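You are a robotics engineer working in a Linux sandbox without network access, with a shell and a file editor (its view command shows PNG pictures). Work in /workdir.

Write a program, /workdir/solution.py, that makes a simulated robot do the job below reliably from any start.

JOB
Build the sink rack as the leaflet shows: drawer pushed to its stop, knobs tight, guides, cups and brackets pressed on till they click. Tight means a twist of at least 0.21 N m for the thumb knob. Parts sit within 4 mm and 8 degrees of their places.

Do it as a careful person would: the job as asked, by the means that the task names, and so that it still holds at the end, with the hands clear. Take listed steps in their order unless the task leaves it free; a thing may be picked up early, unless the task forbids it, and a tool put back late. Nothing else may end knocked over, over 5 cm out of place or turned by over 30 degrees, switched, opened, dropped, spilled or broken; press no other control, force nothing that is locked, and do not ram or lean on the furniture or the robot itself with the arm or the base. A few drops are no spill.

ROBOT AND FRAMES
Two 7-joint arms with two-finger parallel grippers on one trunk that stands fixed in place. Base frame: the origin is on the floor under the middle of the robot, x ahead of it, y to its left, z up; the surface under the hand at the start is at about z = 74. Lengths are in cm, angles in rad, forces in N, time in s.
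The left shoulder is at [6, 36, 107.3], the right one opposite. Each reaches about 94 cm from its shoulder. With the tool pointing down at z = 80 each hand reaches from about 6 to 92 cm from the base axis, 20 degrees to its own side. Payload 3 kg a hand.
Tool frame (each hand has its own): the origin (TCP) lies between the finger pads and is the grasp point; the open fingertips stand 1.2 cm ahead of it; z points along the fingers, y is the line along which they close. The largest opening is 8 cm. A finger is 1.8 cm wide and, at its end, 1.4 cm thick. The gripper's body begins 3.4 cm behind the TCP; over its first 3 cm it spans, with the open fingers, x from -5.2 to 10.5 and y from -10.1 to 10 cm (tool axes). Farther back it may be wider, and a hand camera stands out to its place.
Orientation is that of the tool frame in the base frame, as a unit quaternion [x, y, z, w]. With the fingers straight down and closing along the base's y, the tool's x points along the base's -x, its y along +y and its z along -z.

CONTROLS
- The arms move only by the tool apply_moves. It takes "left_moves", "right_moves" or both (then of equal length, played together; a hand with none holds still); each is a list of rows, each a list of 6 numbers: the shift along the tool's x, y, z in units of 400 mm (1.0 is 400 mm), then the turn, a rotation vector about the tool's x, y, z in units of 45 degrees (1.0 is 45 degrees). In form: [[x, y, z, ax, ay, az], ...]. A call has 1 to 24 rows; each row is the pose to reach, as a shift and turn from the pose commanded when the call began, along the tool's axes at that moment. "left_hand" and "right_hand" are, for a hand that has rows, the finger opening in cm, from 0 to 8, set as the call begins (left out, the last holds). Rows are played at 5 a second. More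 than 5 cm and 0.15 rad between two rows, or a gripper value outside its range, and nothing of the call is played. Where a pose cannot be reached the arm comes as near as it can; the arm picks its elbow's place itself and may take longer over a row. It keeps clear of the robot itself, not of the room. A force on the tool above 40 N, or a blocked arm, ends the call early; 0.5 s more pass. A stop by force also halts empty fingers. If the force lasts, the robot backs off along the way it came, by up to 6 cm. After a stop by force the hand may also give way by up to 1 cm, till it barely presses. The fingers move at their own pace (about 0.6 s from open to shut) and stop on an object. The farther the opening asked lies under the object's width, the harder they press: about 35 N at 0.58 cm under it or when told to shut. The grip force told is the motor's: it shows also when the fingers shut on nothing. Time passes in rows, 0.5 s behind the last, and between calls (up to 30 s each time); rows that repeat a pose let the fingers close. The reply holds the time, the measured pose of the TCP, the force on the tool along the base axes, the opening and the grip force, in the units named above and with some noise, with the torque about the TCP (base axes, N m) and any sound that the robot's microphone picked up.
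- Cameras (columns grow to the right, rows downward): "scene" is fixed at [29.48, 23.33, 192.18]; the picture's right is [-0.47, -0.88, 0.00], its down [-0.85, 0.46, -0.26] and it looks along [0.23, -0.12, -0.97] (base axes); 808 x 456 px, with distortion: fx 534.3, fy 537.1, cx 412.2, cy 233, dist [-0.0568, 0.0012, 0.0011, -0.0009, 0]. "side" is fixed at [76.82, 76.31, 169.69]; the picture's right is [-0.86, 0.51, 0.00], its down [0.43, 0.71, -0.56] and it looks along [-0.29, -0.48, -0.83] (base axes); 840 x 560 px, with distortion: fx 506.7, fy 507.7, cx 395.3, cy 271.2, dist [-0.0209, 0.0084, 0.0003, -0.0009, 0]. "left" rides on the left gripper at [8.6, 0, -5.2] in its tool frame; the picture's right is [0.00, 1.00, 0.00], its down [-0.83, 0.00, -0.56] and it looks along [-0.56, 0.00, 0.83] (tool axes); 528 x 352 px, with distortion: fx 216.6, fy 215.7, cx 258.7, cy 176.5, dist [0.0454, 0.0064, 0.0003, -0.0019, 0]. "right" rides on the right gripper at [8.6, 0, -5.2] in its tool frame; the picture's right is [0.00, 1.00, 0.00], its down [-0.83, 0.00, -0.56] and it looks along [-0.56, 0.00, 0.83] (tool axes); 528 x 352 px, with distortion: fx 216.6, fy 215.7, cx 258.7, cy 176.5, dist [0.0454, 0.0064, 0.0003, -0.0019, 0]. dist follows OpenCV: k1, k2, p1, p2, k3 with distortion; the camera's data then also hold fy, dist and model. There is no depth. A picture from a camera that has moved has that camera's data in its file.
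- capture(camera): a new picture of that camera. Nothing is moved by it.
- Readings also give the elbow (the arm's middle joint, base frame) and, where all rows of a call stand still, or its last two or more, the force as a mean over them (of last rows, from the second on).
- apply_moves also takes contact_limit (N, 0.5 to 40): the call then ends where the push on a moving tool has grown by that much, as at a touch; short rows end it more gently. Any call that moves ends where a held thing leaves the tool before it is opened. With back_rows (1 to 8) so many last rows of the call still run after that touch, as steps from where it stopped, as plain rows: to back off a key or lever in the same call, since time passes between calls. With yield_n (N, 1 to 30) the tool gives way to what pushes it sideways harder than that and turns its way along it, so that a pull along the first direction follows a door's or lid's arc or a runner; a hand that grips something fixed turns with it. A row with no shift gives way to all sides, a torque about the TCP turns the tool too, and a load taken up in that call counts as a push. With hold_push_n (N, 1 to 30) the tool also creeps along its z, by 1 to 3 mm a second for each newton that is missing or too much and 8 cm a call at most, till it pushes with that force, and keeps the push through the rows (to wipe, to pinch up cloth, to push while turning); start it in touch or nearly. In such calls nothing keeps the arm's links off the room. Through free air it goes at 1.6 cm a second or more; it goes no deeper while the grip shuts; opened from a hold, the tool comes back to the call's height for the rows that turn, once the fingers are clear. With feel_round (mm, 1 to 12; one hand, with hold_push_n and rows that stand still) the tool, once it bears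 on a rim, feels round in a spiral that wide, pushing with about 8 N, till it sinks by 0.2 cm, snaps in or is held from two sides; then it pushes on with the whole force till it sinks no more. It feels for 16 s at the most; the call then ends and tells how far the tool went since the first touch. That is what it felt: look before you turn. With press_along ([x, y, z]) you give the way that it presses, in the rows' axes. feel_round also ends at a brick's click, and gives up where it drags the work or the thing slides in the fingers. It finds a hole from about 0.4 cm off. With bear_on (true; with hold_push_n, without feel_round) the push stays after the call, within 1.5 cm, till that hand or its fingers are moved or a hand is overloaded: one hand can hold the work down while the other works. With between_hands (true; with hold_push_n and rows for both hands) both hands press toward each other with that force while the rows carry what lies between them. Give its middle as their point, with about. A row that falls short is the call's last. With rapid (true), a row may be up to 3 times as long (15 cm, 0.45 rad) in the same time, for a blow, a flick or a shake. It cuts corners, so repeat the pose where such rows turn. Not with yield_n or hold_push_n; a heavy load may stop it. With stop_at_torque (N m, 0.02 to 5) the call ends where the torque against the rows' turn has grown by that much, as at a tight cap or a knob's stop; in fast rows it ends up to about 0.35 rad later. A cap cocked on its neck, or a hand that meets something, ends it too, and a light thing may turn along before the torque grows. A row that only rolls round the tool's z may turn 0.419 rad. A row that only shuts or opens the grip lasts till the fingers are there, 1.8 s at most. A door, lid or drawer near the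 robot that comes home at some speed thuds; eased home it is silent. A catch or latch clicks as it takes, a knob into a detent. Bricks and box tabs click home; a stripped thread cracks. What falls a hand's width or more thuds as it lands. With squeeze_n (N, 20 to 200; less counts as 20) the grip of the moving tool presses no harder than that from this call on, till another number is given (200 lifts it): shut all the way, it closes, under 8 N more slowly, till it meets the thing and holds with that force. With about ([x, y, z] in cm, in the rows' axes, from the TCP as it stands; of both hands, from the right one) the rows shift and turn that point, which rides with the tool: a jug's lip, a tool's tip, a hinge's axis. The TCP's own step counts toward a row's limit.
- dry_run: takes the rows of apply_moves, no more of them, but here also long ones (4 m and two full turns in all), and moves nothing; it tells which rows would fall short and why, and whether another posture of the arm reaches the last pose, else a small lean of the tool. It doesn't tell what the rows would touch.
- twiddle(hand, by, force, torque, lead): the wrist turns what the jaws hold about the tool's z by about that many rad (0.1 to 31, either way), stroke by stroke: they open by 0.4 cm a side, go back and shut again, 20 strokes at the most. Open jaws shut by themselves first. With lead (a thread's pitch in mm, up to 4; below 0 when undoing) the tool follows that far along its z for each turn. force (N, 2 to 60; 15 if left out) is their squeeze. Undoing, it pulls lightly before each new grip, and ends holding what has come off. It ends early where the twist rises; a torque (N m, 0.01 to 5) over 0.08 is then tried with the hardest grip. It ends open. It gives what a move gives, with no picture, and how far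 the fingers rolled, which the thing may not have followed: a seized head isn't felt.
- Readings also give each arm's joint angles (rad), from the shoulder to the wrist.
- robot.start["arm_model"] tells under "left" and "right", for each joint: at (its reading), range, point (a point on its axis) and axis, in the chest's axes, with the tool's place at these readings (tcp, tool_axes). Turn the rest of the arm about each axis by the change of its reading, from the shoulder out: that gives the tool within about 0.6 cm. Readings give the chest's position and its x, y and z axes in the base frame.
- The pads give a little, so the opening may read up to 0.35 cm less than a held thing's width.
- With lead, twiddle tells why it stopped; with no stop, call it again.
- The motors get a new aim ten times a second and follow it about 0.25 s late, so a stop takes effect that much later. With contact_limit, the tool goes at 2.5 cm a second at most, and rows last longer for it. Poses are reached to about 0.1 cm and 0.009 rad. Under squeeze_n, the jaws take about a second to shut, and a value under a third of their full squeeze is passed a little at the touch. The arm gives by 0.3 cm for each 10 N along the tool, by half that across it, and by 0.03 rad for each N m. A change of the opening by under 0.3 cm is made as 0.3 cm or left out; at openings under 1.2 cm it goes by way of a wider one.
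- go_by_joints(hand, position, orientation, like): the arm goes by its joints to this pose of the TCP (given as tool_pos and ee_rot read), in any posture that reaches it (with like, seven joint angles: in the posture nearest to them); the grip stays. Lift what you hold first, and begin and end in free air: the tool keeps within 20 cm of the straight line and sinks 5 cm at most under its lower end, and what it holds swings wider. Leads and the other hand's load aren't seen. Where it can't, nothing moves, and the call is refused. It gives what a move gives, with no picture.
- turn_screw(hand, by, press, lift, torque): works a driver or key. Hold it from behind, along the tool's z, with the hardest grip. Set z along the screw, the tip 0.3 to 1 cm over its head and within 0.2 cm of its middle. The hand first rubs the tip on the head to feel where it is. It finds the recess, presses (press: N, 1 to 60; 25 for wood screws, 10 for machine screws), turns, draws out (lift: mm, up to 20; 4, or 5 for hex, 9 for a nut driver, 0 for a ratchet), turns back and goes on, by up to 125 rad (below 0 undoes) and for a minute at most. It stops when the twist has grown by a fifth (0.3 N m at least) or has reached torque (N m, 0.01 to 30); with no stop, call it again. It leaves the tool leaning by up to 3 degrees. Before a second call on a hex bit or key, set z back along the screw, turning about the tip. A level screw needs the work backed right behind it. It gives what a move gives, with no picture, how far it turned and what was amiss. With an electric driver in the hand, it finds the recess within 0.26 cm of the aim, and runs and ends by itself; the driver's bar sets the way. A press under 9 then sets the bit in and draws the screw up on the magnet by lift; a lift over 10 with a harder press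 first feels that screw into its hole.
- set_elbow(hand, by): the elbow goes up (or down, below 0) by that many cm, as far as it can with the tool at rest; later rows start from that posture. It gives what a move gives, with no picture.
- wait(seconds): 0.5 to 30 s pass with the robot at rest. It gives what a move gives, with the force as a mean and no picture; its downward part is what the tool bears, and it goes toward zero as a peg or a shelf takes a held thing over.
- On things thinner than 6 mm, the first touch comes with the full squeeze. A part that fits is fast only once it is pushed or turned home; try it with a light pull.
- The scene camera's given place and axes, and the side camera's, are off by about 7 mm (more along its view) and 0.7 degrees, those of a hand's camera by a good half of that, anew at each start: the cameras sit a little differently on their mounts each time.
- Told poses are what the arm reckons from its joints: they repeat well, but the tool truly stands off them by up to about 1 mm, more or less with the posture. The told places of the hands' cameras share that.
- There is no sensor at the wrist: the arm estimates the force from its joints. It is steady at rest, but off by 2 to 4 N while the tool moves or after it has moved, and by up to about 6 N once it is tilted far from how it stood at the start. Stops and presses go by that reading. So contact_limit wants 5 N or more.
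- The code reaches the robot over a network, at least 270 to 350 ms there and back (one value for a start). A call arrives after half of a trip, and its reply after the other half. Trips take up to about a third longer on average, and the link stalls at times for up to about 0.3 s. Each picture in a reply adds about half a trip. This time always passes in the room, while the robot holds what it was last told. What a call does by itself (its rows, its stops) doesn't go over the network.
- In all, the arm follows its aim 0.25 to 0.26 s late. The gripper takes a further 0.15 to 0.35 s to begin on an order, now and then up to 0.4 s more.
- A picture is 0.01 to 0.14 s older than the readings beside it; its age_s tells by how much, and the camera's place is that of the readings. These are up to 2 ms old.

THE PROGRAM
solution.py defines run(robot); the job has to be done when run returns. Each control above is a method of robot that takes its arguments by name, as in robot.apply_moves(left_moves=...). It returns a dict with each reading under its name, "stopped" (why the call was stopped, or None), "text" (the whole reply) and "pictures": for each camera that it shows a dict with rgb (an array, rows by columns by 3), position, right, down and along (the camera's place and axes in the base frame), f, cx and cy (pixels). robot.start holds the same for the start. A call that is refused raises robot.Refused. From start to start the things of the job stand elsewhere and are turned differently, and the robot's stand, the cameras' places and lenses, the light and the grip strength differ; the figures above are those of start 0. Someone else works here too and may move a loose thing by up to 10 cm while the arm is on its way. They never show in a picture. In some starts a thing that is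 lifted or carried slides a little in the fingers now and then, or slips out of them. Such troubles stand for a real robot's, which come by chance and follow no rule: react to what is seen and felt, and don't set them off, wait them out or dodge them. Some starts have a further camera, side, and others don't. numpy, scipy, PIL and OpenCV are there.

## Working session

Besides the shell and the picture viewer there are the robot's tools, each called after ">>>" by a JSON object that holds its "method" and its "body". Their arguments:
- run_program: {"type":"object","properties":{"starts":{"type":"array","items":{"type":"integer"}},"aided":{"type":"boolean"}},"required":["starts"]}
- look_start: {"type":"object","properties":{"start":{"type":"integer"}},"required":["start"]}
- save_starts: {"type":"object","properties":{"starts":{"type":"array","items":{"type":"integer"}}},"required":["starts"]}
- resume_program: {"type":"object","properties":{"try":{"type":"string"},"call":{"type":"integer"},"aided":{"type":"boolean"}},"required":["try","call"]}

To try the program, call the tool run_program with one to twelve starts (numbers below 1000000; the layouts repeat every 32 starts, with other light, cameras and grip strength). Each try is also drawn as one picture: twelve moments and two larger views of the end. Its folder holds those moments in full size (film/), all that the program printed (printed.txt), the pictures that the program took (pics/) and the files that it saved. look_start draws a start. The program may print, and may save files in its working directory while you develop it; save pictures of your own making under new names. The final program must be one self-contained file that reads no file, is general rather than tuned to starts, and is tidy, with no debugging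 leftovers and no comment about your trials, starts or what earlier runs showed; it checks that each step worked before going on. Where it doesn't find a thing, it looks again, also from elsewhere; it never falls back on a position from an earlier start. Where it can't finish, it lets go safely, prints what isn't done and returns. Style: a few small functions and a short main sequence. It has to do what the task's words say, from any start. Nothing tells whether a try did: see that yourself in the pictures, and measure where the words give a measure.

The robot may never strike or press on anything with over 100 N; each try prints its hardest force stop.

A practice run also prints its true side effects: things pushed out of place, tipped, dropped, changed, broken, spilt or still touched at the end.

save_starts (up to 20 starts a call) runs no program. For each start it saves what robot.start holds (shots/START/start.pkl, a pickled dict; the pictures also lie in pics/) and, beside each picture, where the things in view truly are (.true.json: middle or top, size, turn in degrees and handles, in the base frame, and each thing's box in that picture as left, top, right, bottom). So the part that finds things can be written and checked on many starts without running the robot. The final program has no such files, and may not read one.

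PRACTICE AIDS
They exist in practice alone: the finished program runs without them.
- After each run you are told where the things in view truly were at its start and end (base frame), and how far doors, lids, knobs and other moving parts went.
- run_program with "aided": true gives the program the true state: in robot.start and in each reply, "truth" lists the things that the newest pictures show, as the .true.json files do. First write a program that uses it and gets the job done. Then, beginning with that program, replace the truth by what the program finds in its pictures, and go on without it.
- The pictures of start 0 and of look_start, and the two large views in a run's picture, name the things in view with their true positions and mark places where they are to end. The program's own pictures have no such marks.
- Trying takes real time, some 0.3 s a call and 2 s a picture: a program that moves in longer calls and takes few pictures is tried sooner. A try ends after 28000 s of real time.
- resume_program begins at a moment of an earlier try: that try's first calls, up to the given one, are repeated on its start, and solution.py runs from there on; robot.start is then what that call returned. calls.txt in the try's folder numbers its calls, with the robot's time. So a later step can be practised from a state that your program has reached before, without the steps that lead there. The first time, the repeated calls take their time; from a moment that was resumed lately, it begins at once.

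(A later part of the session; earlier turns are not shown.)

```bash
cd /workdir; cat src/g_hold.py src/h_fit.py
```

```text
# ------------------------------------------------------------------ choosing grips

HANDOVER = 3.0


def loosely(grip):
    """The grip as it is for letting go."""
    return replace(grip, play=max(0.3, (1.4 - grip.width) / 2), give=0.02)


def fitted_in(grip, pose, relief, points):
    """The grip, if need be narrower or shallower, so that the hand has room round a thing in that pose."""
    for trial, extra in ((grip, 0), (replace(grip, play=min(grip.play, 0.4)), 1.2)):
        tool = pose @ trial.pose
        back = max(0, 0.1 - relief.headroom(carry(tool, hand_skin(trial.width, trial.opening)), relief.top)) / -tool[2, 2]
        room = back <= grip.give and outside(trial.boxes(), carry(inv(backed(tool, back)), points))
        if room > 0.12 and (extra or room > 0.3):
            cost = trial.cost + extra + 4 * back + 4 * max(0, 0.7 - room) + 1 + tool[2, 2]
            return replace(trial, pose=backed(trial.pose, back), cost=cost)
    return replace(grip, cost=np.inf)


def weigh_grips(arms, thing, grips, poses):
    """Each grip as it suits the thing in the pose beside it, and its cost for each arm; endless where there is no way."""
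    shop, relief = arms[0].shop, arms[0].shop.relief(thing)
    points = np.vstack([carry(other.pose, other.kind.shape.points) for other in shop.without(thing)])
    points = points[np.argsort(np.linalg.norm(points - thing.middle, axis=1))[:2500]]
    tools = np.array([pose @ grip.pose for grip, pose in zip(grips, poses)])
    costs, upright = np.full((len(arms), len(grips)), np.inf), tools[:, 2, 2] < -0.6
    for arm, row in zip(arms, costs) if upright.any() else ():
        row[upright] = np.maximum(*(arm.costs(backed(tools[upright], way), relief)[0] for way in (0, 6)))
    grips = [fitted_in(grip, pose, relief, points) if reached else grip
             for grip, pose, reached in zip(grips, poses, np.isfinite(costs).any(0))]
    return grips, costs + [grip.cost for grip in grips]


def place_costs(arms, kind, grips, place):
    """For each arm, grip and like pose of the part: what it costs to fit the part so."""
    costs, fits = np.full((len(arms), len(grips), len(kind.alike)), np.inf), [grip.fits for grip in grips]
    if any(fits):
        pairs = itertools.product(map(loosely, itertools.compress(grips, fits)), place @ np.array(kind.alike))
        costs[:, fits] = weigh_grips(arms, Thing(kind, place), *zip(*pairs))[1].reshape(len(arms), sum(fits), -1)
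    return costs


def pass_costs(kind, grip):
    """What it costs to pass the part from that grip to each grip of the other hand."""
    room = box_gaps(loosely(grip).boxes(), np.array([other.boxes() for other in kind.grips]),
                    inv(grip.pose) @ np.array([other.pose for other in kind.grips]))
    return np.where(room > 0.15, HANDOVER + 4 * np.maximum(0, 0.7 - room) + [other.cost for other in kind.grips], np.inf)


@functools.cache
def all_pass_costs(kind):
    return np.array([pass_costs(kind, grip) for grip in kind.grips])


def costs_to_go(shop, kind, place):
    """For each arm and each grip: the least cost of getting the part, so held, to its place."""
    direct = to_go = place_costs(shop.arms, kind, kind.grips, place).min(2)
    for _ in range(3):
        to_go = np.minimum(direct, (all_pass_costs(kind) + to_go[::-1, None]).min(2))
    return to_go


def best_pick(shop, things, to_go):
    """The cost, thing, arm and grip of the best way to begin."""
    picks = []
    for thing in things:
        grips, costs = weigh_grips(shop.arms, thing, thing.kind.grips, [thing.pose] * to_go.shape[1])
        side, k = np.unravel_index((costs + to_go).argmin(), costs.shape)
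        picks.append((costs[side, k] + to_go[side, k], thing, shop.arms[side], grips[k]))
    return min(picks, key=lambda pick: pick[0])


# ------------------------------------------------------------------ holding

HELD = np.array([0.15, 0.06, 0.12, 0.025, 0.04, 0.02])
SLID = np.array([0.45, 0, 0.45, 0, 0.14, 0])


def tool_basis(tool, thing):
    """Turns steps along and about the tool's axes into steps of the thing about its middle."""
    basis = np.kron(np.eye(2), tool[:3, :3])
    basis[:3, 3:] = np.cross(tool[:3, :3].T, thing.middle - tool[:3, 3]).T
    return basis


def load_seen(arm, views):
    """The load as the views show it in the fingers."""
    kind, tool, others = arm.load.kind, arm.pose, arm.shop.things
    stayed = Thing(kind, tool @ arm.hold)
    basis, judge = tool_basis(tool, stayed), Judge(kind, stayed.middle, views, others)
    slid = Thing(kind, judge.climb(stayed.pose, SLID, 50, basis)[1])
    merits = [np.sqrt(fit(thing, views, others, HELD, basis) * max(0, judge.score(thing.pose))) for thing in (stayed, slid)]
    has_slid = merits[1] > 1.15 * merits[0] + 0.02
    DEBUG and print('  held', arm.side, len(views), round(arm.width, 2), np.round(merits, 2), *((twist(inv(tool) @ t.pose @ inv(arm.hold)) * [1, 1, 1, 57, 57, 57]).round(2) for t in (stayed, slid)[:1 + int(has_slid)]), 'SLID' * int(has_slid))
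    return slid if has_slid else stayed


def strayed(thing, pose):
    """How far any point of the thing is from where it would be in that pose."""
    corners = thing.kind.shape.corners
    return np.linalg.norm(carry(thing.pose, corners) - carry(pose, corners), axis=1).max()


def see_load(arm, views):
    """Corrects by the views how the load sits in the fingers; returns by how much."""
    seen = load_seen(arm, views)
    change = strayed(seen, arm.pose @ arm.hold)
    arm.load.pose, arm.hold = seen.pose, inv(arm.pose) @ seen.pose
    return change


def grip_of(arm):
    return replace(arm.grip, pose=inv(arm.hold), cost=0)


def creep(arm, goal, step=0.5, limit=12):
    """Moves gently to the goal; tells whether it got there without a touch."""
    stopped = arm.play(between(arm.pose, goal, step) + [goal], contact_limit=limit)['stopped']
    DEBUG and stopped and print('  touch', np.round(gap(arm.pose, goal), 2), arm.reading('wrist_force'), stopped[-60:])
    return not stopped


def clasp(arm, thing, grip):
    """Moves in from in front of the grip and closes the fingers on the thing."""
    goal = thing.pose @ grip.pose
    arm.slide(backed(goal, 2.8), 1.2, opening=grip.opening)
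    if not creep(arm, goal) and gap(arm.pose, goal)[0] > 0.35:
        arm.slide(backed(goal, 6))
        raise Trouble(f'the {arm.side} hand met something on its way to the {thing.kind.name}')
    arm.play([arm.pose] * 3, 0)
    DEBUG and print('  clasp', arm.side, grip.width, arm.width, arm.reading('grasp_force'), arm.reading('wrist_force'))
    if not -min(0.4, grip.width / 2) < arm.width - grip.width < 0.15:
        arm.play([arm.pose] * 2, grip.opening)
        arm.slide(backed(goal, 6))
        raise Trouble(f'the {arm.side} hand did not get hold of the {thing.kind.name}')
    arm.load, arm.grip, arm.hold = thing, grip, inv(grip.pose)


def let_go(arm):
    """Opens the fingers; the load stays where it is."""
    load, arm.load = arm.load, None
    load.pose = arm.pose @ arm.hold
    arm.play([arm.pose] * 2, loosely(arm.grip).opening)
    if not arm.other.load:
        arm.shop.things.append(load)


def pick_up(shop, things, to_go):
    """Takes the handiest of the things; returns the arm that holds it."""
    cost, thing, arm, grip = best_pick(shop, things, to_go)
    arm, kind = arm if np.isfinite(cost) else shop.nearest_arm(thing.middle), thing.kind
    views = inspect(arm, thing)
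    if not views:
        shop.forget(thing)
        raise Trouble(f'the {kind.name} is not where it was')
    for other in shop.without(thing):
        if np.linalg.norm(other.middle - thing.middle) < other.kind.shape.radius + kind.shape.radius + 3 and not other.fitted:
            (settle if other.kind in COUNTS else refit)(other, views, shop.without(other))
    cost, thing, arm, grip = best_pick(shop, [thing], to_go)
    DEBUG and print('pick', kind.name, thing.middle.round(1), arm.side, grip.pose[:3, 3].round(1), grip.play, round(cost, 1), round(grip.cost, 1), (thing.pose @ grip.pose)[:3, 2].round(2))
    if not np.isfinite(cost):
        raise Trouble(f'there is no way to take the {kind.name}')
    arm.travel(backed(thing.pose @ grip.pose, 6), WIDEST)
    view, before = capture(arm), thing.pose
    worth = merit(Thing(kind, before), [view], shop.without(thing))
    merit(thing, views + [view], shop.without(thing), kind.slack(before) * (0.5, 0.5, 0.3, 0.1, 0.1, 0.5))
    DEBUG and print('  front', round(worth, 2), np.round(gap(before, thing.pose), 2))
    if worth < DOUBTFUL:
        raise Trouble(f'the {kind.name} has moved')
    clasp(arm, thing, grip)
    shop.things.remove(thing)
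    arm.slide(raised(arm.pose, 2.5), 0.6)
    arm.slide(raised(arm.pose, 3))
    DEBUG and load_seen(arm, [capture(arm)])
    return arm


def meeting(giver, grip):
    """Poses of the two tools in which the other hand can take the load by that grip, or None."""
    shop, taker, count = giver.shop, giver.other, 9000
    tools = np.tile(SAME, (count, 1, 1))
    tools[:, :3, :3] = Rotation.random(count, random_state=RANDOM).as_matrix()
    tools[:, :3, 3] = RANDOM.uniform((42, -22, 84), (70, 28, 108), (count, 3))
    pairs = np.stack([tools, tools @ giver.hold @ grip.pose], axis=1)
    ahead = pairs[:, :, :3, 2]
    inward = ahead[..., 1] * -np.sign([giver.pivots[0, 1], taker.pivots[0, 1]])
    pairs = pairs[((inward > 0.1) & (ahead[..., 2] < 0.15) & (ahead[..., 0] > -0.5)).all(1) & shop.on_table(tools[:, :3, 3], 8)][:700]
    relief, spot = shop.relief(), pairs[:, 0, :3, 3]
    costs = (spot[:, 2] - TABLE) / 20 + (Relief.under(spot, relief.wide) - TABLE) / 6
    for way in (0, 13):
        best = np.argsort(costs)[:700 if way == 0 else 60]
        pairs, costs, joints = pairs[best], costs[best], []
        for arm, goals in zip((giver, taker), backed(pairs, way).swapaxes(0, 1)):
            strain, postures = arm.costs(goals, relief)
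            costs = costs + strain + np.linalg.norm(postures - arm.joints, axis=1) / 10
            costs[relief.headroom(carry(goals, arm.outline()[::3]), relief.wide) < 2] = np.inf
            joints.append(postures)
        costs[giver.arm_gaps(*joints) < 2] = np.inf
    DEBUG and print('  meeting', np.isfinite(costs).sum(), costs.min().round(1), pairs[costs.argmin(), 0, :3, 3].round(), pairs[costs.argmin(), :, :3, 2].round(2).tolist())
    return pairs[costs.argmin()] if np.isfinite(costs).any() else None


def hand_over(giver, grip, tools):
    """Passes the load to the other hand, which takes it by that grip."""
    taker, load = giver.other, giver.load
    try:
        taker.travel(backed(tools[1], 13), WIDEST, 2)
    except Blocked:
        giver.park()
        taker.travel(backed(tools[1], 13), WIDEST, 2)
    giver.travel(backed(tools[0], 13), None, 2)
    if gap(taker.pose, backed(tools[1], 13))[0] > 1:
        taker.travel(backed(tools[1], 13), WIDEST, 2)
    giver.slide(tools[0])
    try:
        taker.slide(backed(tools[1], 6))
        see_load(giver, [capture(giver), capture(taker)])
        if not np.isfinite(pass_costs(load.kind, grip_of(giver))[load.kind.grips.index(grip)]):
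            raise Trouble(f'the {load.kind.name} has slid in the fingers')
        clasp(taker, load, grip)
        let_go(giver)
        giver.withdraw(7)
        see_load(taker, [capture(taker), capture(giver)])
    finally:
        (giver if taker.load else taker).withdraw(9)


def fetch(shop, kind, place):
    """Gets a part of that kind into a hand that can fit it; returns that arm, and which of its like poses the part is to take."""
    to_go = costs_to_go(shop, kind, place)
    arm = next((arm for arm in shop.arms if arm.load), None) or pick_up(shop, shop.loose(kind), to_go)
    for _ in range(6):
        direct = place_costs([arm], kind, [grip_of(arm)], place)[0, 0]
        onward = pass_costs(kind, grip_of(arm)) + to_go[shop.arms.index(arm.other)]
        DEBUG and print('  options', arm.side, direct.min().round(1), onward.min().round(1), onward.argmin())
        better = (kind.grips[k] for k in np.argsort(onward)[:8] if onward[k] < direct.min())
        grip, tools = next(((grip, tools) for grip in better if (tools := meeting(arm, grip)) is not None), (None, None))
        if grip:
            hand_over(arm, grip, tools)
            arm = arm.other
        elif np.isfinite(direct).any():
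            return arm, kind.alike[direct.argmin()]
        else:
            break
    raise Trouble(f'no grip on the {kind.name} takes it to its place')


# ------------------------------------------------------------------ fitting the parts

@dataclass
class Step:
    """One part and its `place` on the base or the shelf. It goes in by `depth`, comes down `aside` (along its y)
    from its place, and is pressed with `force`."""
    kind: Kind
    carrier: Kind
    place: np.ndarray
    depth: float
    force: float
    aside: float = 0.0


STEPS = [Step(GUIDE, BASE, shift(u * GUIDE_SPAN, RACK_MIDDLE, PLATE_TOP), 0.8, 28) for u in SIDES]
STEPS += [Step(DRAWER, BASE, shift(0, 1.04, PLATE_TOP), 2.0, 4, -0.9)]
STEPS += [Step(POST, BASE, shift(u, v + RACK_MIDDLE, PLATE_TOP), 2.6, 12) for u, v in STUDS]
STEPS += [Step(SHELF, BASE, shift(0, RACK_MIDDLE, PLATE_TOP + POST_LENGTH), 1.7, 8)]
STEPS += [Step(KNOB, SHELF, shift(u, v, SHELF_FLOOR), 1.35, 6) for u, v in STUDS]
STEPS += [Step(BRACKET, SHELF, shift(u * BRACKET_SPAN, -SHELF_WALL, SHELF_TOP) @ turn(Z, 180), 1.3, 28, 0.5) for u in SIDES]
STEPS += [Step(CUP, SHELF, shift(u * CUP_SPAN, SHELF_WALL, SHELF_TOP), 1.3, 28, 0.7) for u in SIDES]
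STEPS += [Step(ROD, SHELF, shift(0, -SHELF_WALL - 2.75, SHELF_TOP - 1.32), 1.5, 10)]


def place_of(shop, step):
    return shop.all(step.carrier)[0].pose @ step.place


def see_rack(shop, step, views):
    """Corrects the pose of the whole rack by what the views show of the part that carries this step's."""
    carrier = shop.all(step.carrier)[0]
    before = carrier.pose
    agreement = fit(carrier, views, shop.without(carrier), np.array([0.3, 0.3, 0.08, 0.003, 0.003, 0.015]))
    DEBUG and print('  rack', round(agreement, 2), (twist(inv(before @ step.place) @ carrier.pose @ step.place) * [1, 1, 1, 57, 57, 57]).round(2))
    for thing in shop.without(carrier):
        if thing.fitted:
            thing.pose = carrier.pose @ inv(before) @ thing.pose


def line_up(arm, step, same, closely):
    """Brings the load over its place, looking on the way; returns the tool's pose when the load is home.
    The other hand looks too if asked to, or if the load seems to have slid."""
    def tool(height, aside):
        return place_of(arm.shop, step) @ shift(0, aside, height) @ same @ inv(arm.hold)

    arm.travel(tool(step.depth + 4.5, step.aside))
    views, load = [capture(arm)], Thing(step.kind, arm.pose @ arm.hold)
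    if closely or strayed(load_seen(arm, views), load.pose) > 0.2:
        views += close_views(arm.other, load, 1 + (step.kind is SHELF), 1, slants=(40, 55, 68), had=views)
        change = see_load(arm, views)
        arm.other.park()
        if change > 0.4 and not np.isfinite(place_costs([arm], step.kind, [grip_of(arm)], place_of(arm.shop, step))).any():
            raise Trouble(f'the {step.kind.name} has slid in the fingers')
        load = arm.load
    for view in views:
        view.hands.append(load)
    see_rack(arm.shop, step, views)
    creep(arm, tool(step.depth + 1.0, step.aside), 0.7, 10)
    views.append(capture(arm))
    views[-1].hands.append(Thing(step.kind, arm.pose @ arm.hold))
    see_rack(arm.shop, step, views)
    creep(arm, tool(step.depth + 0.3, min(0, step.aside)), 0.7, 10)
    DEBUG and capture(arm)
    return tool(0, min(0, step.aside))


def press(arm, force, rows=12, **options):
    """Pushes straight down with that force."""
    reply = arm.play([arm.pose] * rows, hold_push_n=force, press_along=(-arm.pose[2, :3]).tolist(), **options)
    DEBUG and print('  press', force, options, brief(reply))
    return reply


def lower(arm, step, home):
    """Lowers the load, feels for the way in where it catches, and presses it home. Tells whether it went in."""
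    def height():
        DEBUG and print('  height', (arm.pose - home)[:3, 3].round(2))
        return (arm.pose - home)[2, 3]

    clicks = arm.shop.clicks
    creep(arm, raised(home, -0.15), 0.2, 7)
    if step.kind is KNOB:
        if height() > 1.02:
            press(arm, 8, 4, feel_round=4)
        return height() < 1.02
    if step.kind in (BRACKET, CUP):
        best = height(), 0
        for du in (0.15, -0.15, 0.3, -0.3):
            if arm.shop.clicks > clicks or best[0] < 0.12:
                break
            goal = shift(place_of(arm.shop, step)[:3, 0] * du) @ home
            creep(arm, raised(arm.pose, 0.4), 0.2, 10)
            creep(arm, raised(goal, 0.7), 0.2, 10)
            creep(arm, raised(goal, -0.15), 0.1, 7)
            best = min(best, (height() + 0.3 * abs(du), du))
        else:
            goal = shift(place_of(arm.shop, step)[:3, 0] * best[1]) @ home
            creep(arm, raised(arm.pose, 0.4), 0.2, 10)
            creep(arm, raised(goal, 0.7), 0.2, 10)
            creep(arm, raised(goal, -0.15), 0.1, 7)
        for force in (10, 18, 28, 30):
            if arm.shop.clicks == clicks:
                press(arm, force)
                height()
        return arm.shop.clicks > clicks
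    if height() > step.depth - 0.35:
        press(arm, 10, 4, feel_round=4)
    if height() < step.depth - 0.2:
        press(arm, step.force)
    return height() < 0.3


def seat(arm, step, same):
    """Puts the load into its place and lets go of it."""
    shop, thing = arm.shop, arm.load
    for attempt in range(3):
        home = line_up(arm, step, same, attempt > 0 or step.kind is SHELF)
        if lower(arm, step, home):
            break
        DEBUG and (capture(arm), close_views(arm.other, Thing(step.kind, arm.pose @ arm.hold), 2, 1, slants=(55, 68)), arm.other.park())
        arm.slide(raised(arm.pose, step.depth + 1), 0.5)
    else:
        raise Trouble(f'the {step.kind.name} does not go into its place')
    if step.kind is DRAWER:
        creep(arm, shift(place_of(shop, step)[:3, 1] * (0.1 - step.aside)) @ raised(arm.pose, 0.03), 0.2, 8)
    DEBUG and capture(arm)
    if step.kind is KNOB:
        tighten(arm, step, thing)
    else:
        let_go(arm)
    thing.fitted = True
    arm.withdraw(6)
    return thing


def tighten(arm, step, knob):
    knob.pose, arm.load = arm.pose @ arm.hold, None
    arm.shop.things.append(knob)
    for k in range(12):
        reply = arm.shop.call('twiddle', hand=arm.side, by=6.3 if k else 3.1, force=20, torque=0.28, lead=0.3)
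        DEBUG and print('  twiddle', brief(reply), arm.reading('ft_torque'), arm.reading('wrist_force'), arm.width, arm.joints[6])
        views = [capture(arm)]
        worth = merit(knob, views, arm.shop.without(knob), np.array([0.05, 0.05, 0.3, 0.01, 0.01, 0]))
        offset = carry(inv(place_of(arm.shop, step)), knob.pose[:3, 3])
        DEBUG and print('  knob', round(worth, 2), offset.round(2), carry(inv(place_of(arm.shop, step)), arm.pose[:3, 3]).round(2))
        if reply['stopped'] and 'lead' not in reply['stopped'] and k > 1:
            break
        arm.slide(raised(arm.pose, place_of(arm.shop, step)[2, 3] + 2.7 + FINGERTIP - arm.pose[2, 3]), 0.4)


def mount(shop, step):
    if shop.missing(step.kind):
        look_again(shop, step.kind)
    if not shop.loose(step.kind) and not any(arm.load for arm in shop.arms):
        raise Trouble(f'a {step.kind.name} is nowhere to be seen')
    arm, same = fetch(shop, step.kind, place_of(shop, step))
    thing = seat(arm, step, same)
    views = [capture(arm)] + close_views(arm, thing, 1)
    see_rack(shop, step, views)
    worth = merit(thing, views, shop.without(thing))
    DEBUG and print('check', step.kind.name, round(worth, 2), shop.clicks, (twist(inv(place_of(shop, step) @ same) @ thing.pose) * [1, 1, 1, 57, 57, 57]).round(2))
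```

```bash
cd /workdir; cat dev/hooks.py dev/m_try.py dev/m_test.py dev/build.py dev/ed.py dev/lib.py dev/off.py dev/cmp.py; nproc; free -g
```

```text
import os,pickle,time,builtins,traceback
START=int(os.getcwd().split('start')[-1]) if 'start' in os.getcwd() else -1
_log=open('log.txt','w'); _states=[]; _shop=[]
DEBUG=1
KINDS={k:v for k,v in list(globals().items()) if isinstance(v,Kind)}; KNAME={v:k for k,v in KINDS.items()}
def print(*a):
    t=_shop[0].readings['clock'] if _shop else 0
    builtins.print('%4.0f'%t,*a,file=_log,flush=True)
def say(*a): print(*a); builtins.print(*a)
def state_of(shop):
    pack=lambda t:(KNAME[t.kind],t.pose.copy(),t.fitted)
    return dict(clock=shop.readings['clock'],calls=shop.ncalls,things=[pack(t) for t in shop.things],
      arms={a.side:dict(pose=a.pose,width=a.width,fix=a.camera_fix,hold=a.hold,load=a.load and pack(a.load),joints=a.joints) for a in shop.arms})
_init,_call,_capture=Shop.__init__,Shop.call,capture
def _i(self,robot): _init(self,robot); self.ncalls=0; _shop[:]=[self]
def _c(self,name,**kw):
    self.ncalls+=1; r=_call(self,name,**kw)
    for l in r.get('text','').split('\n'):
        if 'heard' in l: print('SOUND',l[:100])
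    if r.get('stopped') and ('contact_limit' not in kw or 'left the' in r['stopped']): print('STOP',self.ncalls,r['stopped'][:150])
    return r
Shop.__init__,Shop.call=_i,_c
def capture(arm):
    v=_capture(arm); s=state_of(arm.shop); s['side']=arm.side; _states.append(s); v.number=arm.shop.ncalls
    with open('states.pkl','ab') as f: pickle.dump(s,f)
    return v
def snapshot(shop,name='end'):
    s=state_of(shop); s.update(table=None if shop.table is None else shop.table.astype(np.float16),ground=shop.ground.astype(np.float16)); pickle.dump(s,open(name+'.pkl','wb'))
def checkpoint(shop,name):
    if not any(a.load for a in shop.arms) or 1:
        shop.call('wait',seconds=0.5)
    d=dict(state_of(shop),table=None if shop.table is None else shop.table.astype(np.float16),ground=shop.ground.astype(np.float16),fitted=[t.fitted for t in shop.things],
           start={k:v for k,v in shop.first.items() if k!='pictures'},grips={a.side:a.load and vars(a.grip) for a in shop.arms},
           extra={k:getattr(shop,k) for k in getattr(shop,'KEEP',())})
    pickle.dump(d,open('cp_%s.pkl'%name,'wb')); print('CHECKPOINT',name,shop.ncalls)
def restore(robot):
    import json
    if 'arm_model' in robot.start and robot.start['clock']<1: shop=Shop(robot); shop.first=robot.start; return shop,None
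    import glob
    cps=[(f,pickle.load(open(f,'rb'))) for f in glob.glob('/workdir/runs/*_start%d/cp_*.pkl'%START)]
    f,d=min(cps,key=lambda c:abs(c[1]['clock']-robot.start['clock'])+np.abs(c[1]['arms']['left']['joints']-robot.start['left_joint angles']).sum()*20+np.abs(c[1]['arms']['right']['joints']-robot.start['right_joint angles']).sum()*20)
    class R: start=d['start']
    shop=Shop(R); shop.robot=robot; shop.first=d['start']; shop.readings.update(robot.start); shop.ncalls=d['calls']
    mk=lambda p:Thing(KINDS[p[0]],p[1])
    shop.things=[mk(p) for p in d['things']]
    for t,k in zip(shop.things,d['fitted']): t.fitted=k
    for a in shop.arms:
        s=d['arms'][a.side]; a.camera_fix,a.hold=s['fix'],s['hold']
        if s['load']: a.load=mk(s['load']); a.grip=Grip(**d['grips'][a.side])
    shop.table,shop.ground,shop.known=d['table'] if d['table'].dtype!=np.uint8 else d['table']*20.-10,d['ground'].astype(np.float32),True
    shop.__dict__.update(d.get('extra',{}))
    say('resumed',f,d['clock'],robot.start['clock']); return shop,f.split('cp_')[-1][:-4]

def brief(reply):
    return ' | '.join(l for l in reply['text'].split('\n') if not l.startswith(('left_','right_','chest','clock')) and 'joints allow' not in l).replace('; the commanded pose is now the measured one','')
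def run(robot):
    shop,name=restore(robot); t=time.process_time()
    try:
        if name is None: take_stock(shop); name='0'
        for k in range(int(name),LAST):
            checkpoint(shop,k)
            for attempt in range(4):
                try: mount(shop,STEPS[k]); break
                except Trouble as e: say(k,e)
            else:
                if k<12 or any(a.load for a in shop.arms): break
        checkpoint(shop,k+1)
    except Exception: say(traceback.format_exc())
    snapshot(shop); say('cpu',round(time.process_time()-t))
LAST=17
def run(robot):
    shop,name=restore(robot); t=time.process_time()
    try:
        if name is None:
            take_stock(shop); checkpoint(shop,0)
        else:
            base=shop.all(BASE)[0]
            shop.all(SHELF)[0].pose=base.pose@STEPS[7].place
            for p in shop.all(POST): p.pose=raised(p.pose,TABLE+PLATE_TOP-p.pose[2,3])
            for k in range(int(name),LAST):
                checkpoint(shop,k)
                for attempt in range(2):
                    try: mount(shop,STEPS[k]); break
                    except Trouble as e: say(k,e)
                else:
                    if any(a.load for a in shop.arms): break
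            checkpoint(shop,k+1)
    except Exception: say(traceback.format_exc())
    snapshot(shop); say('cpu',round(time.process_time()-t))
LAST=17
import glob,sys
parts=[open(f).read() for f in sorted(glob.glob('/workdir/src/[a-z]_*.py'))]
for f in sys.argv[1:]: parts.append('\n\n'+open(f).read())
open('/workdir/solution.py','w').write(''.join(parts))
compile(''.join(parts),'s','exec'); print(''.join(parts).count('\n'),'lines')
def sub(f,a,b,n=1):
    f='/workdir/src/'+f if '/' not in f else f
    s=open(f).read(); assert a in s,(f,a); open(f,'w').write(s.replace(a,b,n))
def cut(f,a,b,new):
    """replace from marker a up to (not including) marker b"""
    f='/workdir/src/'+f if '/' not in f else f
    s=open(f).read(); i=s.index(a); j=s.index(b,i+1) if b else len(s); open(f,'w').write(s[:i]+new+s[j:])
"""loads the src modules into one namespace"""
import glob as _g
for _f in sorted(_g.glob('/workdir/src/[a-z]_*.py')): exec(compile(open(_f).read(),_f,'exec'),globals())
np.set_printoptions(precision=2,suppress=True,linewidth=200)
"""offline views from saved pictures"""
from lib import *
import json,glob,time,pickle
from crop import pics,grid
class FakeArm:
    def __init__(s,side): s.side=side; s.camera_fix=SAME; s.width=8.0; s.other=s; s.pose=SAME; s.load=None
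class Far: load=None; width=8.0; pose=shift(0,0,300)
def load_views(files,width=8.0):
    arms={k:FakeArm(k) for k in('left','right')}; out=[]
    for f in files:
        d=json.load(open(f[:-4]+'.json')); d['rgb']=cv2.imread(f)[:,:,::-1]; a=arms['left' if 'left' in f.split('/')[-1] else 'right']; a.width=width
        a.pose=frame(d['position'],d['along'],np.array(d['down']))@inv(MOUNT); a.other=Far; v=View(a,d); v.name=f; out.append(v)
    return out
def truth(s): 
    T={}
    for f in glob.glob(f'/workdir/shots/{s%32}/pics/*.true.json'):
        for t in json.load(open(f))['things']: T[(t['name'],tuple(t['centre']))]=t
    return list(T.values())
def draw(view,things,s=1.0,g=1.2,mask=False):
    im=cv2.resize(view.rgb[:,:,::-1],None,fx=s,fy=s,interpolation=cv2.INTER_CUBIC); im=(255*(im/255.)**(1/g)).astype(np.uint8)
    if mask: im[cv2.resize(view.free,im.shape[1::-1])==0,2]=160
    for t in things:
        sh=t.kind.shape; i,c=sh.seen_from(carry(inv(t.pose),view.pose[:3,3])); P=carry(t.pose,sh.points[i]); P=P[view.shows(P)]
        P=P[~view.hidden(P,[o for o in things if o is not t])]
        for u in (view.pixels(P)+0.5)*s-0.5: cv2.circle(im,(int(u[0]*16),int(u[1]*16)),10,(255,255,0),-1,cv2.LINE_AA,4)
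    return im
def zoom(view,things,centre,half,size=400,g=1.3):
    u=view.pixels(np.array(centre,float)); r=half*216/max(3,carry(inv(view.pose),centre)[2]); s=size/2/r
    M=np.array([[s,0,size/2-s*u[0]],[0,s,size/2-s*u[1]]]); im=cv2.warpAffine(view.rgb[:,:,::-1],M,(size,size),flags=cv2.INTER_CUBIC); im=(255*(im/255.)**(1/g)).astype(np.uint8)
    for t in things:
        sh=t.kind.shape; i,c=sh.seen_from(carry(inv(t.pose),view.pose[:3,3])); P=carry(t.pose,sh.points[i]); P=P[view.shows(P)]
        P=P[~view.hidden(P,[o for o in things if o is not t])]
        for u in view.pixels(P)@M[:,:2].T+M[:,2]: cv2.circle(im,(int(u[0]*16),int(u[1]*16)),14,(255,255,0),-1,cv2.LINE_AA,4)
    return im
class Run:
    """views and states of a try"""
    def __init__(s,run,start=None):
        s.dir=glob.glob('/workdir/runs/%03d_start%s*'%(run,'' if start is None else start))[0] if start is None else '/workdir/runs/%03d_start%d'%(run,start)
        s.states=[]; f=open(s.dir+'/states.pkl','rb')
        try:
            while 1: s.states.append(pickle.load(f))
        except EOFError: pass
        s.files=[p for p in sorted(glob.glob(s.dir+'/pics/*.png'),key=lambda f:int(f.split('/')[-1].split('_')[0])) if '/000_' not in p][-len(s.states):]
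        s.arms={k:FakeArm(k) for k in('left','right')}; s.arms['left'].other=s.arms['right']; s.arms['right'].other=s.arms['left']
        s.calls=[t['calls'] for t in s.states]; s.clocks=[t['clock'] for t in s.states]
        try: s.end=pickle.load(open(s.dir+'/end.pkl','rb'))
        except Exception: s.end=s.states[-1]
    def view(s,i,fix=None):
        st=s.states[i]
        for k,a in s.arms.items():
            d=st['arms'][k]; a.pose,a.width,a.hold=d['pose'],d['width'],d['hold']; a.load=d['load'] and s.thing(d['load']); a.camera_fix=s.end['arms'][k]['fix']
        d=json.load(open(s.files[i][:-4]+'.json')); d['rgb']=cv2.imread(s.files[i])[:,:,::-1]; v=View(s.arms[st['side']],d); v.i=i; v.clock=st['clock']; return v
    def at(s,t0,t1=None): return [s.view(i) for i,c in enumerate(s.clocks) if t0<=c<=(t1 or t0+1)]
    def before(s,t,n): return [s.view(i) for i in [i for i,c in enumerate(s.clocks) if c<=t+0.6][-n:]]
    def thing(s,p): return Thing(globals()[p[0]],p[1].copy(),p[2])
    def things(s,i=None): return [s.thing(p) for p in (s.end if i is None else s.states[i])['things']]
def label(im,text): cv2.putText(im,text,(4,14),0,0.5,(0,0,255),1); return im
def save(ims,n,name='a'): cv2.imwrite('/workdir/v/%s.png'%name,grid(ims,n))

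def held(r,i):
    """the loads as known just after picture i"""
    st=r.states[i]; nx=r.states[min(i+1,len(r.states)-1)]; out=[]
    for k,d in st['arms'].items():
        if d['load']: out.append(Thing(globals()[d['load'][0]],d['pose']@(nx['arms'][k]['hold'] if nx['arms'][k]['load'] else d['hold'])))
    return out
def show(run,start,t0,t1,n=3,s=1.0,name='a',model=True,step=1):
    r=Run(run,start); ims=[]
    for v in r.at(t0,t1)[::step]:
        ims.append(label(draw(v,(r.things(min(v.i+1,len(r.states)-1))+held(r,v.i)) if model else [],s),'%d %s'%(v.clock,v.arm.side)))
    save(ims,n,name); return r
"""compares the map of cp_0 with the truth"""
from off import *
import sys
def cmp(run,s):
    d=pickle.load(open('/workdir/runs/%03d_start%d/cp_0.pkl'%(run,s),'rb')); T=[Thing(globals()[p[0]],p[1]) for p in d['things']]; out=[]
    for x in truth(s):
        n=x['name'].split()[-1]; e=min([np.linalg.norm(t.middle-x['centre']) for t in T if t.kind.name==n]+[99]) if n!='drawer' else 0
        if e>0.45 and n in [k.name for k in COUNTS]: out.append('%s %s %.1f'%(n,x['centre'],e))
    print(run,s,round(d['clock']),{k.name:COUNTS[k]-sum(t.kind is k for t in T) for k in COUNTS if COUNTS[k]!=sum(t.kind is k for t in T)},out)
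if __name__=='__main__':
  for f in sorted(glob.glob('/workdir/runs/%03d_start*/cp_0.pkl'%int(sys.argv[1])),key=lambda f:int(f.split('start')[1].split('/')[0])): cmp(int(sys.argv[1]),int(f.split('start')[1].split('/')[0]))
2
               total        used        free      shared  buff/cache   available
Mem:               3           0           3           0           0           3
Swap:              0           0           0
```

View /workdir/start0/pics/000_scene.png

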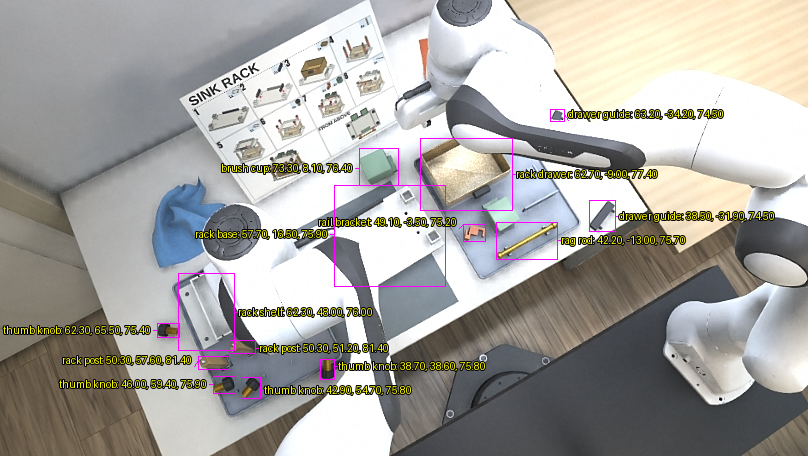

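```bash
cd /workdir; cat dev/t7.py dev/t8.py dev/why.py dev/t10.py dev/lg.py; ls runs/016_start3 runs/017_start4; cat runs/016_start3/log.txt | cut -c1-200 | head -120
```

```text
from off import *
import sys
class R: start=pickle.load(open('/workdir/shots/0/start.pkl','rb'))
r=Run(12,0); shop=Shop(R); shop.things=r.things(); shop.known=True; shop.table=r.end['table']; shop.ground=r.end['ground'].astype(np.float32)
DEBUG=1
shop.things.pop()
for t in shop.things:
    if t.kind.cues:
        f,a=laid_flat(t,shop.without(t)); t.pose=f.pose if a<9 or t.kind is GUIDE else level(t.kind,t.pose)
shop.things.append(Thing(GUIDE,shift(63,-34,74.5)@turn(Z,34)@turn(Y,90)))
for step in STEPS:
    t=time.time(); place=place_of(shop,step); tg=costs_to_go(shop,step.kind,place); t1=time.time()
    c,thing,arm,grip=best_pick(shop,shop.loose(step.kind),tg)
    print(step.kind.name,len(step.kind.grips),tg.min(1),round(c,1),thing.middle.round(),arm.side,(thing.pose@grip.pose)[:3,2],round(t1-t,2),round(time.time()-t1,2))
    shop.things.remove(thing); arm.load,arm.grip,arm.hold=thing,grip,inv(grip.pose)
    for _ in range(4):
        d,o=place_costs([arm],step.kind,[arm.grip],place)[0,0],pass_costs(step.kind,arm.grip)+tg[shop.arms.index(arm.other)]
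        if d.min()<=o.min(): break
        g=step.kind.grips[o.argmin()]; t=time.time(); m=meeting(arm,g) if 0 else 0; print('     ->',g.pose[:3,3],g.pose[:3,2],g.pose[:3,1],round(time.time()-t,2))
        arm.load=None; arm=arm.other; arm.load,arm.grip,arm.hold=thing,g,inv(g.pose)
    arm.load=None; thing.pose=place; thing.fitted=True; shop.things.append(thing)
from off import *
exec(open('why.py').read())
class R: start=pickle.load(open('/workdir/shots/0/start.pkl','rb'))
r=Run(12,0); shop=Shop(R); shop.things=r.things(); shop.known=True; shop.table=r.end['table']; shop.ground=r.end['ground'].astype(np.float32)
for t in shop.things: t.pose=level(t.kind,t.pose)
shop.things=shop.without(*shop.all(DRAWER),*shop.all(POST),*shop.all(GUIDE))

for t in shop.all(CUP)[1:]+shop.all(KNOB)[1:2]+shop.all(BRACKET)[:1]: print(t.kind.name,t.middle); why(shop,t)
def why(shop,thing,grips=None,arms=None):
    relief=shop.relief(thing); grips=grips or thing.kind.grips
    pts=[(o,carry(o.pose,o.kind.shape.points)) for o in shop.without(thing)]
    for k,g in enumerate(grips):
        tool=thing.pose@g.pose
        if tool[2,2]>-0.6: continue
        g=replace(g,play=0.4)
        over=relief.headroom(carry(tool,hand_skin(g.width,g.opening)),relief.top)
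        room,o=min(((outside(g.boxes(),carry(inv(tool),p)),o.kind.name) for o,p in pts))
        if over>-1: print(k,g.pose[:3,3],tool[:3,2],'w',g.width,'over %.2f room %.2f'%(over,room),o,[a.costs(np.array([tool,backed(tool,6)]),relief)[0].max().round(1).item() for a in shop.arms])
"""replays the vision part of the stock taking on saved views"""
from off import *
import sys,re,lib
g=vars(lib); g['DEBUG']=0
NAMES={'base':BASE,'drawer':DRAWER,'post':POST,'shelf':SHELF,'rod':ROD,'guide':GUIDE,'knob':KNOB,'cup':CUP,'bracket':BRACKET}
def err(t,s):
    c=[np.array(x['centre']) for x in truth(s) if x['name'].split()[-1]==t.kind.name]
    return min([np.linalg.norm(t.middle-x) for x in c]+[99])
class R: start=pickle.load(open('/workdir/shots/0/start.pkl','rb'))
def replay(run,s):
    r=Run(run,s); V=[r.view(i) for i in range(22)]; fixes={k:a.camera_fix for k,a in r.arms.items()}
    for a in r.arms.values(): a.camera_fix=SAME
    shop=Shop(R); out=[]
    g['survey']=lambda shop:V[:12]
    def cal(arm,base):
        vs=[v for v in V[12:] if v.arm.side==arm.side]
        for _ in range(2):
            base.pose[2,3]=TABLE; fit(base,vs,shop.without(base),BASE.slack(base.pose)*(1,1,.2,.5,.5,1),camera_spread=CAMERA_SLACK)
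        return vs
    g['calibrate']=cal; g['inspect']=lambda *a:True
    def se(kind,*a,**k):
        t=time.process_time(); w,p=_search(kind,*a,**k); out.append('%s %.2f %.1f (%.0fs)'%(kind.name,w,err(Thing(kind,p),s) if w else 0,time.process_time()-t)); return w,p
    g['search']=se; t=time.process_time(); take_stock(shop); g['search']=_search
    print(run,s,'cpu',round(time.process_time()-t),'; '.join(out))
    print('    ',[(x.kind.name,round(err(x,s),1)) for x in shop.things[:7]],[(x.middle[:2].round(1).tolist(),round(np.degrees(np.arctan2(x.pose[1,0],x.pose[0,0])),1)) for x in shop.things if x.kind in(DRAWER,DRAWER_TRAY,SHELF_TRAY)])
    return shop,V
_search=search
if __name__=='__main__':
    for a in sys.argv[1:]: replay(*map(int,a.split(':')))
import sys,glob,re
run,start=sys.argv[1:3]; t0=float(sys.argv[3]) if len(sys.argv)>3 else 0; t1=float(sys.argv[4]) if len(sys.argv)>4 else 1e9; w=int(sys.argv[5]) if len(sys.argv)>5 else 170
on=False
for l in open('/workdir/runs/%03d_start%s/log.txt'%(int(run),start)):
    m=re.match(r'\s*(\d+) ',l)
    if m: on=t0<=float(m.group(1))<=t1
    if on: print(re.sub(r' +',' ',l.rstrip())[:w])
runs/016_start3:
calls.txt
cp_10.pkl
cp_11.pkl
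cp_12.pkl
cp_13.pkl
cp_14.pkl
cp_15.pkl
cp_16.pkl
cp_17.pkl
cp_8.pkl
cp_9.pkl
end.pkl
film
film.png
log.txt
pics
printed.txt
solution.py
states.pkl

runs/017_start4:
calls.txt
cp_0.pkl
end.pkl
film
film.png
log.txt
pics
printed.txt
solution.py
states.pkl
 888 resumed /workdir/runs/015_start3/cp_8.pkl 888.3 888.3
 890 CHECKPOINT 8 422
 909 inspect knob [35.7 35.2 75.4] 2 0.87 [0.2 2.4]
 909 pick knob [35.9 35.1 75.3] right [0.4 0.  1. ] 0.7 4.8 0.6 [ 0.07  0.22 -0.97]
 912   front 1.18 [0.01 0.12]
 918   clasp right 1.6 1.48 33.1 [-2.1  1.7  1.9]
 922   held right 1 1.48 [0.54 0.54] [-0.01 -0.01 -0.03  0.04 -0.94 -0.01] 
 922   options right inf 4.2 12
 922   meeting 49 2.9 [ 56. -21.  91.] [[-0.31, 0.92, -0.24], [-0.23, -0.57, -0.79]]
 952   held right 2 1.48 [0.25 0.21] [ 0.07 -0.03 -0.06  0.22 -0.58  0.3 ] 
 960   clasp left 2.8 2.63 33.0 [0.3 5.3 0.9]
 965   held left 2 2.63 [0.43 0.43] [-0.1   0.02  0.02 -0.4   0.76 -0.01] 
 969   options left 0.0 6.2 240
 973   held left 1 2.63 [0.65 0.66] [-0.05 -0.03  0.04  1.21 -0.13  0.02] 
 973   rack 0.57 [ 0.1   0.02 -0.06 -0.1  -0.   -0.01]
 976   rack 0.56 [ 0.01 -0.   -0.01 -0.1  -0.06  0.02]
 982   touch [0.8  0.28] [2.4 0.4 1.1] ose now lies on the row's line, as far along as the tool got
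 982   height [ 0.07 -0.03  0.65]
 982   height [ 0.07 -0.03  0.65]
 999   twiddle fingers rolled: 3.107 | strokes: 3 [-0.11  0.24 -0.01] [3.7 0.6 1.1] 4.17 -2.14
 999   knob 0.68 [-0.06  0.02  0.54] [-0.09  0.02  4.08]
1031   twiddle fingers rolled: 6.301 | strokes: 4 [-0.14  0.05 -0.02] [1.2 1.  0.3] 4.17 -2.152
1031   knob 0.92 [-0.13 -0.02  0.42] [-0.23  0.01  3.91]
1063   twiddle fingers rolled: 6.301 | strokes: 4 [-0.09 -0.1  -0.02] [ 1.8 -0.2  2.5] 4.17 -2.168
1063   knob 0.95 [-0.15 -0.04  0.33] [-0.31 -0.1   3.88]
1094   twiddle fingers rolled: 6.301 | strokes: 4 [-0.03 -0.03  0.01] [ 1.3 -1.2  0.8] 4.17 -2.182
1094   knob 0.96 [-0.15 -0.05  0.24] [-0.33 -0.11  3.84]
1125   twiddle fingers rolled: 6.301 | strokes: 4 [-0.29 -0.08  0.01] [ 0.6  0.8 -1.1] 4.17 -2.187
1125   knob 0.91 [-0.12 -0.04  0.14] [-0.31 -0.12  3.85]
1156   twiddle fingers rolled: 6.301 | strokes: 4 [-0.17 -0.02  0.03] [0.8 0.  0.5] 4.17 -2.194
1156   knob 0.92 [-0.13 -0.05  0.03] [-0.25 -0.11  3.91]
1185 STOP 485 the twist at the wrist rose to the torque asked for
1185   twiddle fingers rolled: 3.421 | strokes: 4 | stopped: the twist at the wrist rose to the torque asked for [-0.24  0.41  0.  ] [ 3.8  1.4 -1.4] 4.17 -1.607
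1185   knob 0.69 [-0.12 -0.04 -0.05] [-0.09  0.    3.99]
1190   rack 0.49 [-0.01  0.11  0.01 -0.08  0.05  0.28]
1190 check knob 0.73 0 [-0.16 -0.05 -0.04 -3.35  0.52 -1.63]
1192 CHECKPOINT 9 492
1201 inspect knob [55.  55.8 75. ] 2 0.9 [0.1 5.5]
1201 pick knob [55.  55.8 75.1] left [0.2 0.  3.1] 0.4 9.7 2.5 [-0.24  0.11 -0.97]
1204   front 1.12 [0.03 0.38]
1211   clasp left 2.8 2.66 32.8 [ 3.2 -1.  -0.5]
1214   held left 1 2.66 [0.6  0.44] [-0.1  -0.   -0.02 -0.01  1.02 -0.02] 
1214   options left inf 7.2 247
1214   meeting 55 2.5 [ 61. -11.  94.] [[0.02, -0.28, -0.96], [-0.29, 0.92, -0.27]]
1226   held left 2 2.66 [0.51 0.39] [-0.06  0.04 -0.07 -0.06 -0.28 -0.5 ] 
1233   clasp right 1.6 1.51 33.1 [1.9 2.9 3. ]
1237   held right 2 1.51 [0.51 0.5 ] [-0.05 -0.01  0.02  0.1  -0.44  0.03] 
1242   options right inf 3.0 0
1242   meeting 30 4.9 [ 68.  24. 103.] [[-0.12, 0.99, 0.12], [0.12, -0.98, -0.13]]
1253   held right 2 1.51 [0.52 0.53] [ 0.05 -0.   -0.05 -0.15 -1.03 -0.01] 
1260   clasp left 2.8 2.69 33.1 [-2.4  4.4 -0.2]
1265   held left 2 2.69 [0.51 0.52] [ 0.03  0.02  0.   -0.67  0.17 -0.01] 
1270   options left 0.0 6.2 244
1278   held left 1 2.69 [0.65 0.69] [-0.06 -0.04  0.05  1.25 -0.92 -0.  ] 
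1278   rack 0.48 [-0.03 -0.04 -0.01 -0.04 -0.02  0.2 ]
1281   rack 0.4 [-0.02  0.01  0.   -0.03 -0.05 -0.01]
1287   touch [0.77 0.2 ] [ 1.9 -1.8 -1.1] ose now lies on the row's line, as far along as the tool got
1287   height [0.05 0.03 0.62]
1287   height [0.05 0.03 0.62]
1304   twiddle fingers rolled: 3.107 | strokes: 3 [-0.11  0.   -0.14] [0.7 0.  0.5] 4.23 -1.859
1304   knob 0.67 [-0.04  0.04  0.63] [-0.    0.05  4.1 ]
1336   twiddle fingers rolled: 6.301 | strokes: 4 [-0.11  0.03 -0.07] [ 1.4  0.  -0.7] 4.26 -1.822
1336   knob 0.63 [-0.12 -0.01  0.53] [-0.08 -0.04  3.82]
1368   twiddle fingers rolled: 6.301 | strokes: 4 [-0.14  0.08  0.  ] [1.5 0.  0. ] 4.23 -1.817
1368   knob 0.72 [-0.14 -0.03  0.38] [-0.17  0.07  3.86]
1400   twiddle fingers rolled: 6.301 | strokes: 4 [-0.28  0.03 -0.13] [ 1.2  1.7 -2. ] 4.23 -1.819
1400   knob 0.65 [-0.12 -0.03  0.33] [-0.05 -0.1   3.85]
1431   twiddle fingers rolled: 6.301 | strokes: 4 [-0.19  0.16 -0.17] [ 2.2  0.3 -0.4] 4.23 -1.829
1431   knob 0.59 [-0.06 -0.01  0.25] [-0.    0.14  3.95]
1462   twiddle fingers rolled: 6.301 | strokes: 4 [ 0.02  0.26 -0.08] [ 2.9 -0.7 -0.5] 4.23 -1.838
1462   knob 0.62 [0.02 0.02 0.07] [0.11 0.23 3.92]
1491 STOP 564 the twist at the wrist rose to the torque asked for
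1491   twiddle fingers rolled: 3.421 | strokes: 4 | stopped: the twist at the wrist rose to the torque asked for [ 0.03  0.04 -0.05] [ 1.8 -1.5  0.2] 4.26 -1.48
1491   knob 0.5 [-0.05 -0.05  0.  ] [-0.17  0.17  4.  ]
1497   rack 0.53 [ 0.01 -0.18 -0.03 -0.03 -0.03 -0.69]
1497 check knob 0.82 0 [-0.05 -0.01 -0.05 -0.62 -1.05  0.41]
1499 CHECKPOINT 10 571
1506 the right arm cannot get there
1507 the right arm cannot get there
1522 inspect knob [43.6 35.2 75.5] 2 0.9 [0.1 0.4]
1522 pick knob [43.7 35.3 75.6] left [1.  0.  2.8] 0.4 11.4 6.2 [-0.05 -0.49 -0.87]
1534   front 1.08 [0.01 0.05]
1541   clasp left 2.8 2.63 32.9 [-0.8  0.   1. ]
1544   held left 1 2.63 [0.64 0.63] [-0.03 -0.   -0.08 -0.   -0.28 -0.04] 
1544   options left inf 4.4 4
1544   meeting 50 3.2 [ 45.  21. 103.] [[-0.04, -0.99, 0.14], [0.29, 0.37, -0.88]]
1558   held left 2 2.63 [0.38 0.38] [-0.02  0.   -0.11 -0.06 -0.82 -0.05] 
1565   clasp right 2.8 2.66 32.6 [-2.3  2.6  1. ]
1570   held right 2 2.66 [0.46 0.46] [-0.09 -0.02  0.11  0.38 -0.1  -0.01] 
1574   options right 0.0 6.2 240
1578   held right 1 2.66 [0.63 0.58] [-0.03 -0.01  0.04  0.02  0.23  0.  ] 
1578   rack 0.4 [0.11 0.13 0.03 0.03 0.06 0.23]
1581   rack 0.39 [-0.    0.01 -0.01  0.04  0.07  0.01]
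1586   touch [0.73 0.26] [-1.1 -1.4  1.4] ose now lies on the row's line, as far along as the tool got
1586   height [0.04 0.02 0.58]
1586   height [0.04 0.02 0.58]
1604   twiddle fingers rolled: 3.107 | strokes: 3 [ 0.3  -0.11 -0.09] [-0.5 -1.7  0.3] 4.17 -0.044
1604   knob 0.74 [-0.01  0.05  0.52] [-0.03 -0.03  4.18]
1635   twiddle fingers rolled: 6.301 | strokes: 4 [ 0.02  0.07 -0.1 ] [1.3 0.6 1.3] 4.17 0.166
1635   knob 0.84 [-0.03  0.04  0.4 ] [-0.06 -0.02  3.85]
1677   twiddle fingers rolled: 6.301 | strokes: 5 [-0.12 -0.06 -0.06] [-0.3  1.5 -0.1] 4.17 -0.218
1677   knob 0.78 [-0.04  0.01  0.28] [-0.05 -0.08  3.85]
1708   twiddle fingers rolled: 6.301 | strokes: 4 [-0.05  0.04  0.1 ] [-0.1  1.9  0.6] 4.17 -0.164
1708   knob 0.77 [-0.09 -0.08  0.2 ] [-0.03 -0.21  3.82]
1740   twiddle fingers rolled: 6.301 | strokes: 4 [ 0.13 -0.13  0.  ] [-1.1 -1.  -0.5] 4.17 -0.129
1740   knob 0.8 [-0.1  -0.1   0.07] [-0.07 -0.19  3.82]
1772   twiddle fingers rolled: 6.301 | strokes: 4 [ 0.2  -0.01 -0.01] [-1.1  2.1  2. ] 4.12 -0.115
1772   knob 0.72 [-0.14 -0.16 -0.1 ] [-0.02 -0.37  3.81]
1799 STOP 636 the twist at the wrist rose to the torque asked for
1799   twiddle fingers rolled: 2.164 | strokes: 4 | stopped: the twist at the wrist rose to the torque asked for [ 0.4   0.03 -0.01] [ 0.7 -1.6  2.8] 4.17 -0.543
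1799   knob 0.74 [-0.14 -0.21 -0.13] [ 0.05 -0.34  3.84]
1805   rack 0.42 [ 0.07 -0.26 -0.03  0.03  0.04  0.41]
1805 check knob 0.87 0 [-0.04  0.13 -0.12  1.73  0.83  1.25]
1807 CHECKPOINT 11 643
1822 inspect knob [44.9  8.9 75.2] 2 0.82 [0.1 1.9]
1822 pick knob [45.   8.9 75.2] left [0.  0.  3.5] 0.7 inf 0.0 [ 1.   -0.05 -0.03]
1822 11 there is no way to take the knob
1827 inspect knob [45.   8.9 75.2] 2 0.87 [0.1 1.6]
1827 pick knob [45.   8.9 75.2] left [0.  0.  3.5] 0.7 inf 0.0 [ 1.   -0.05 -0.03]
1827 11 there is no way to take the knob
```

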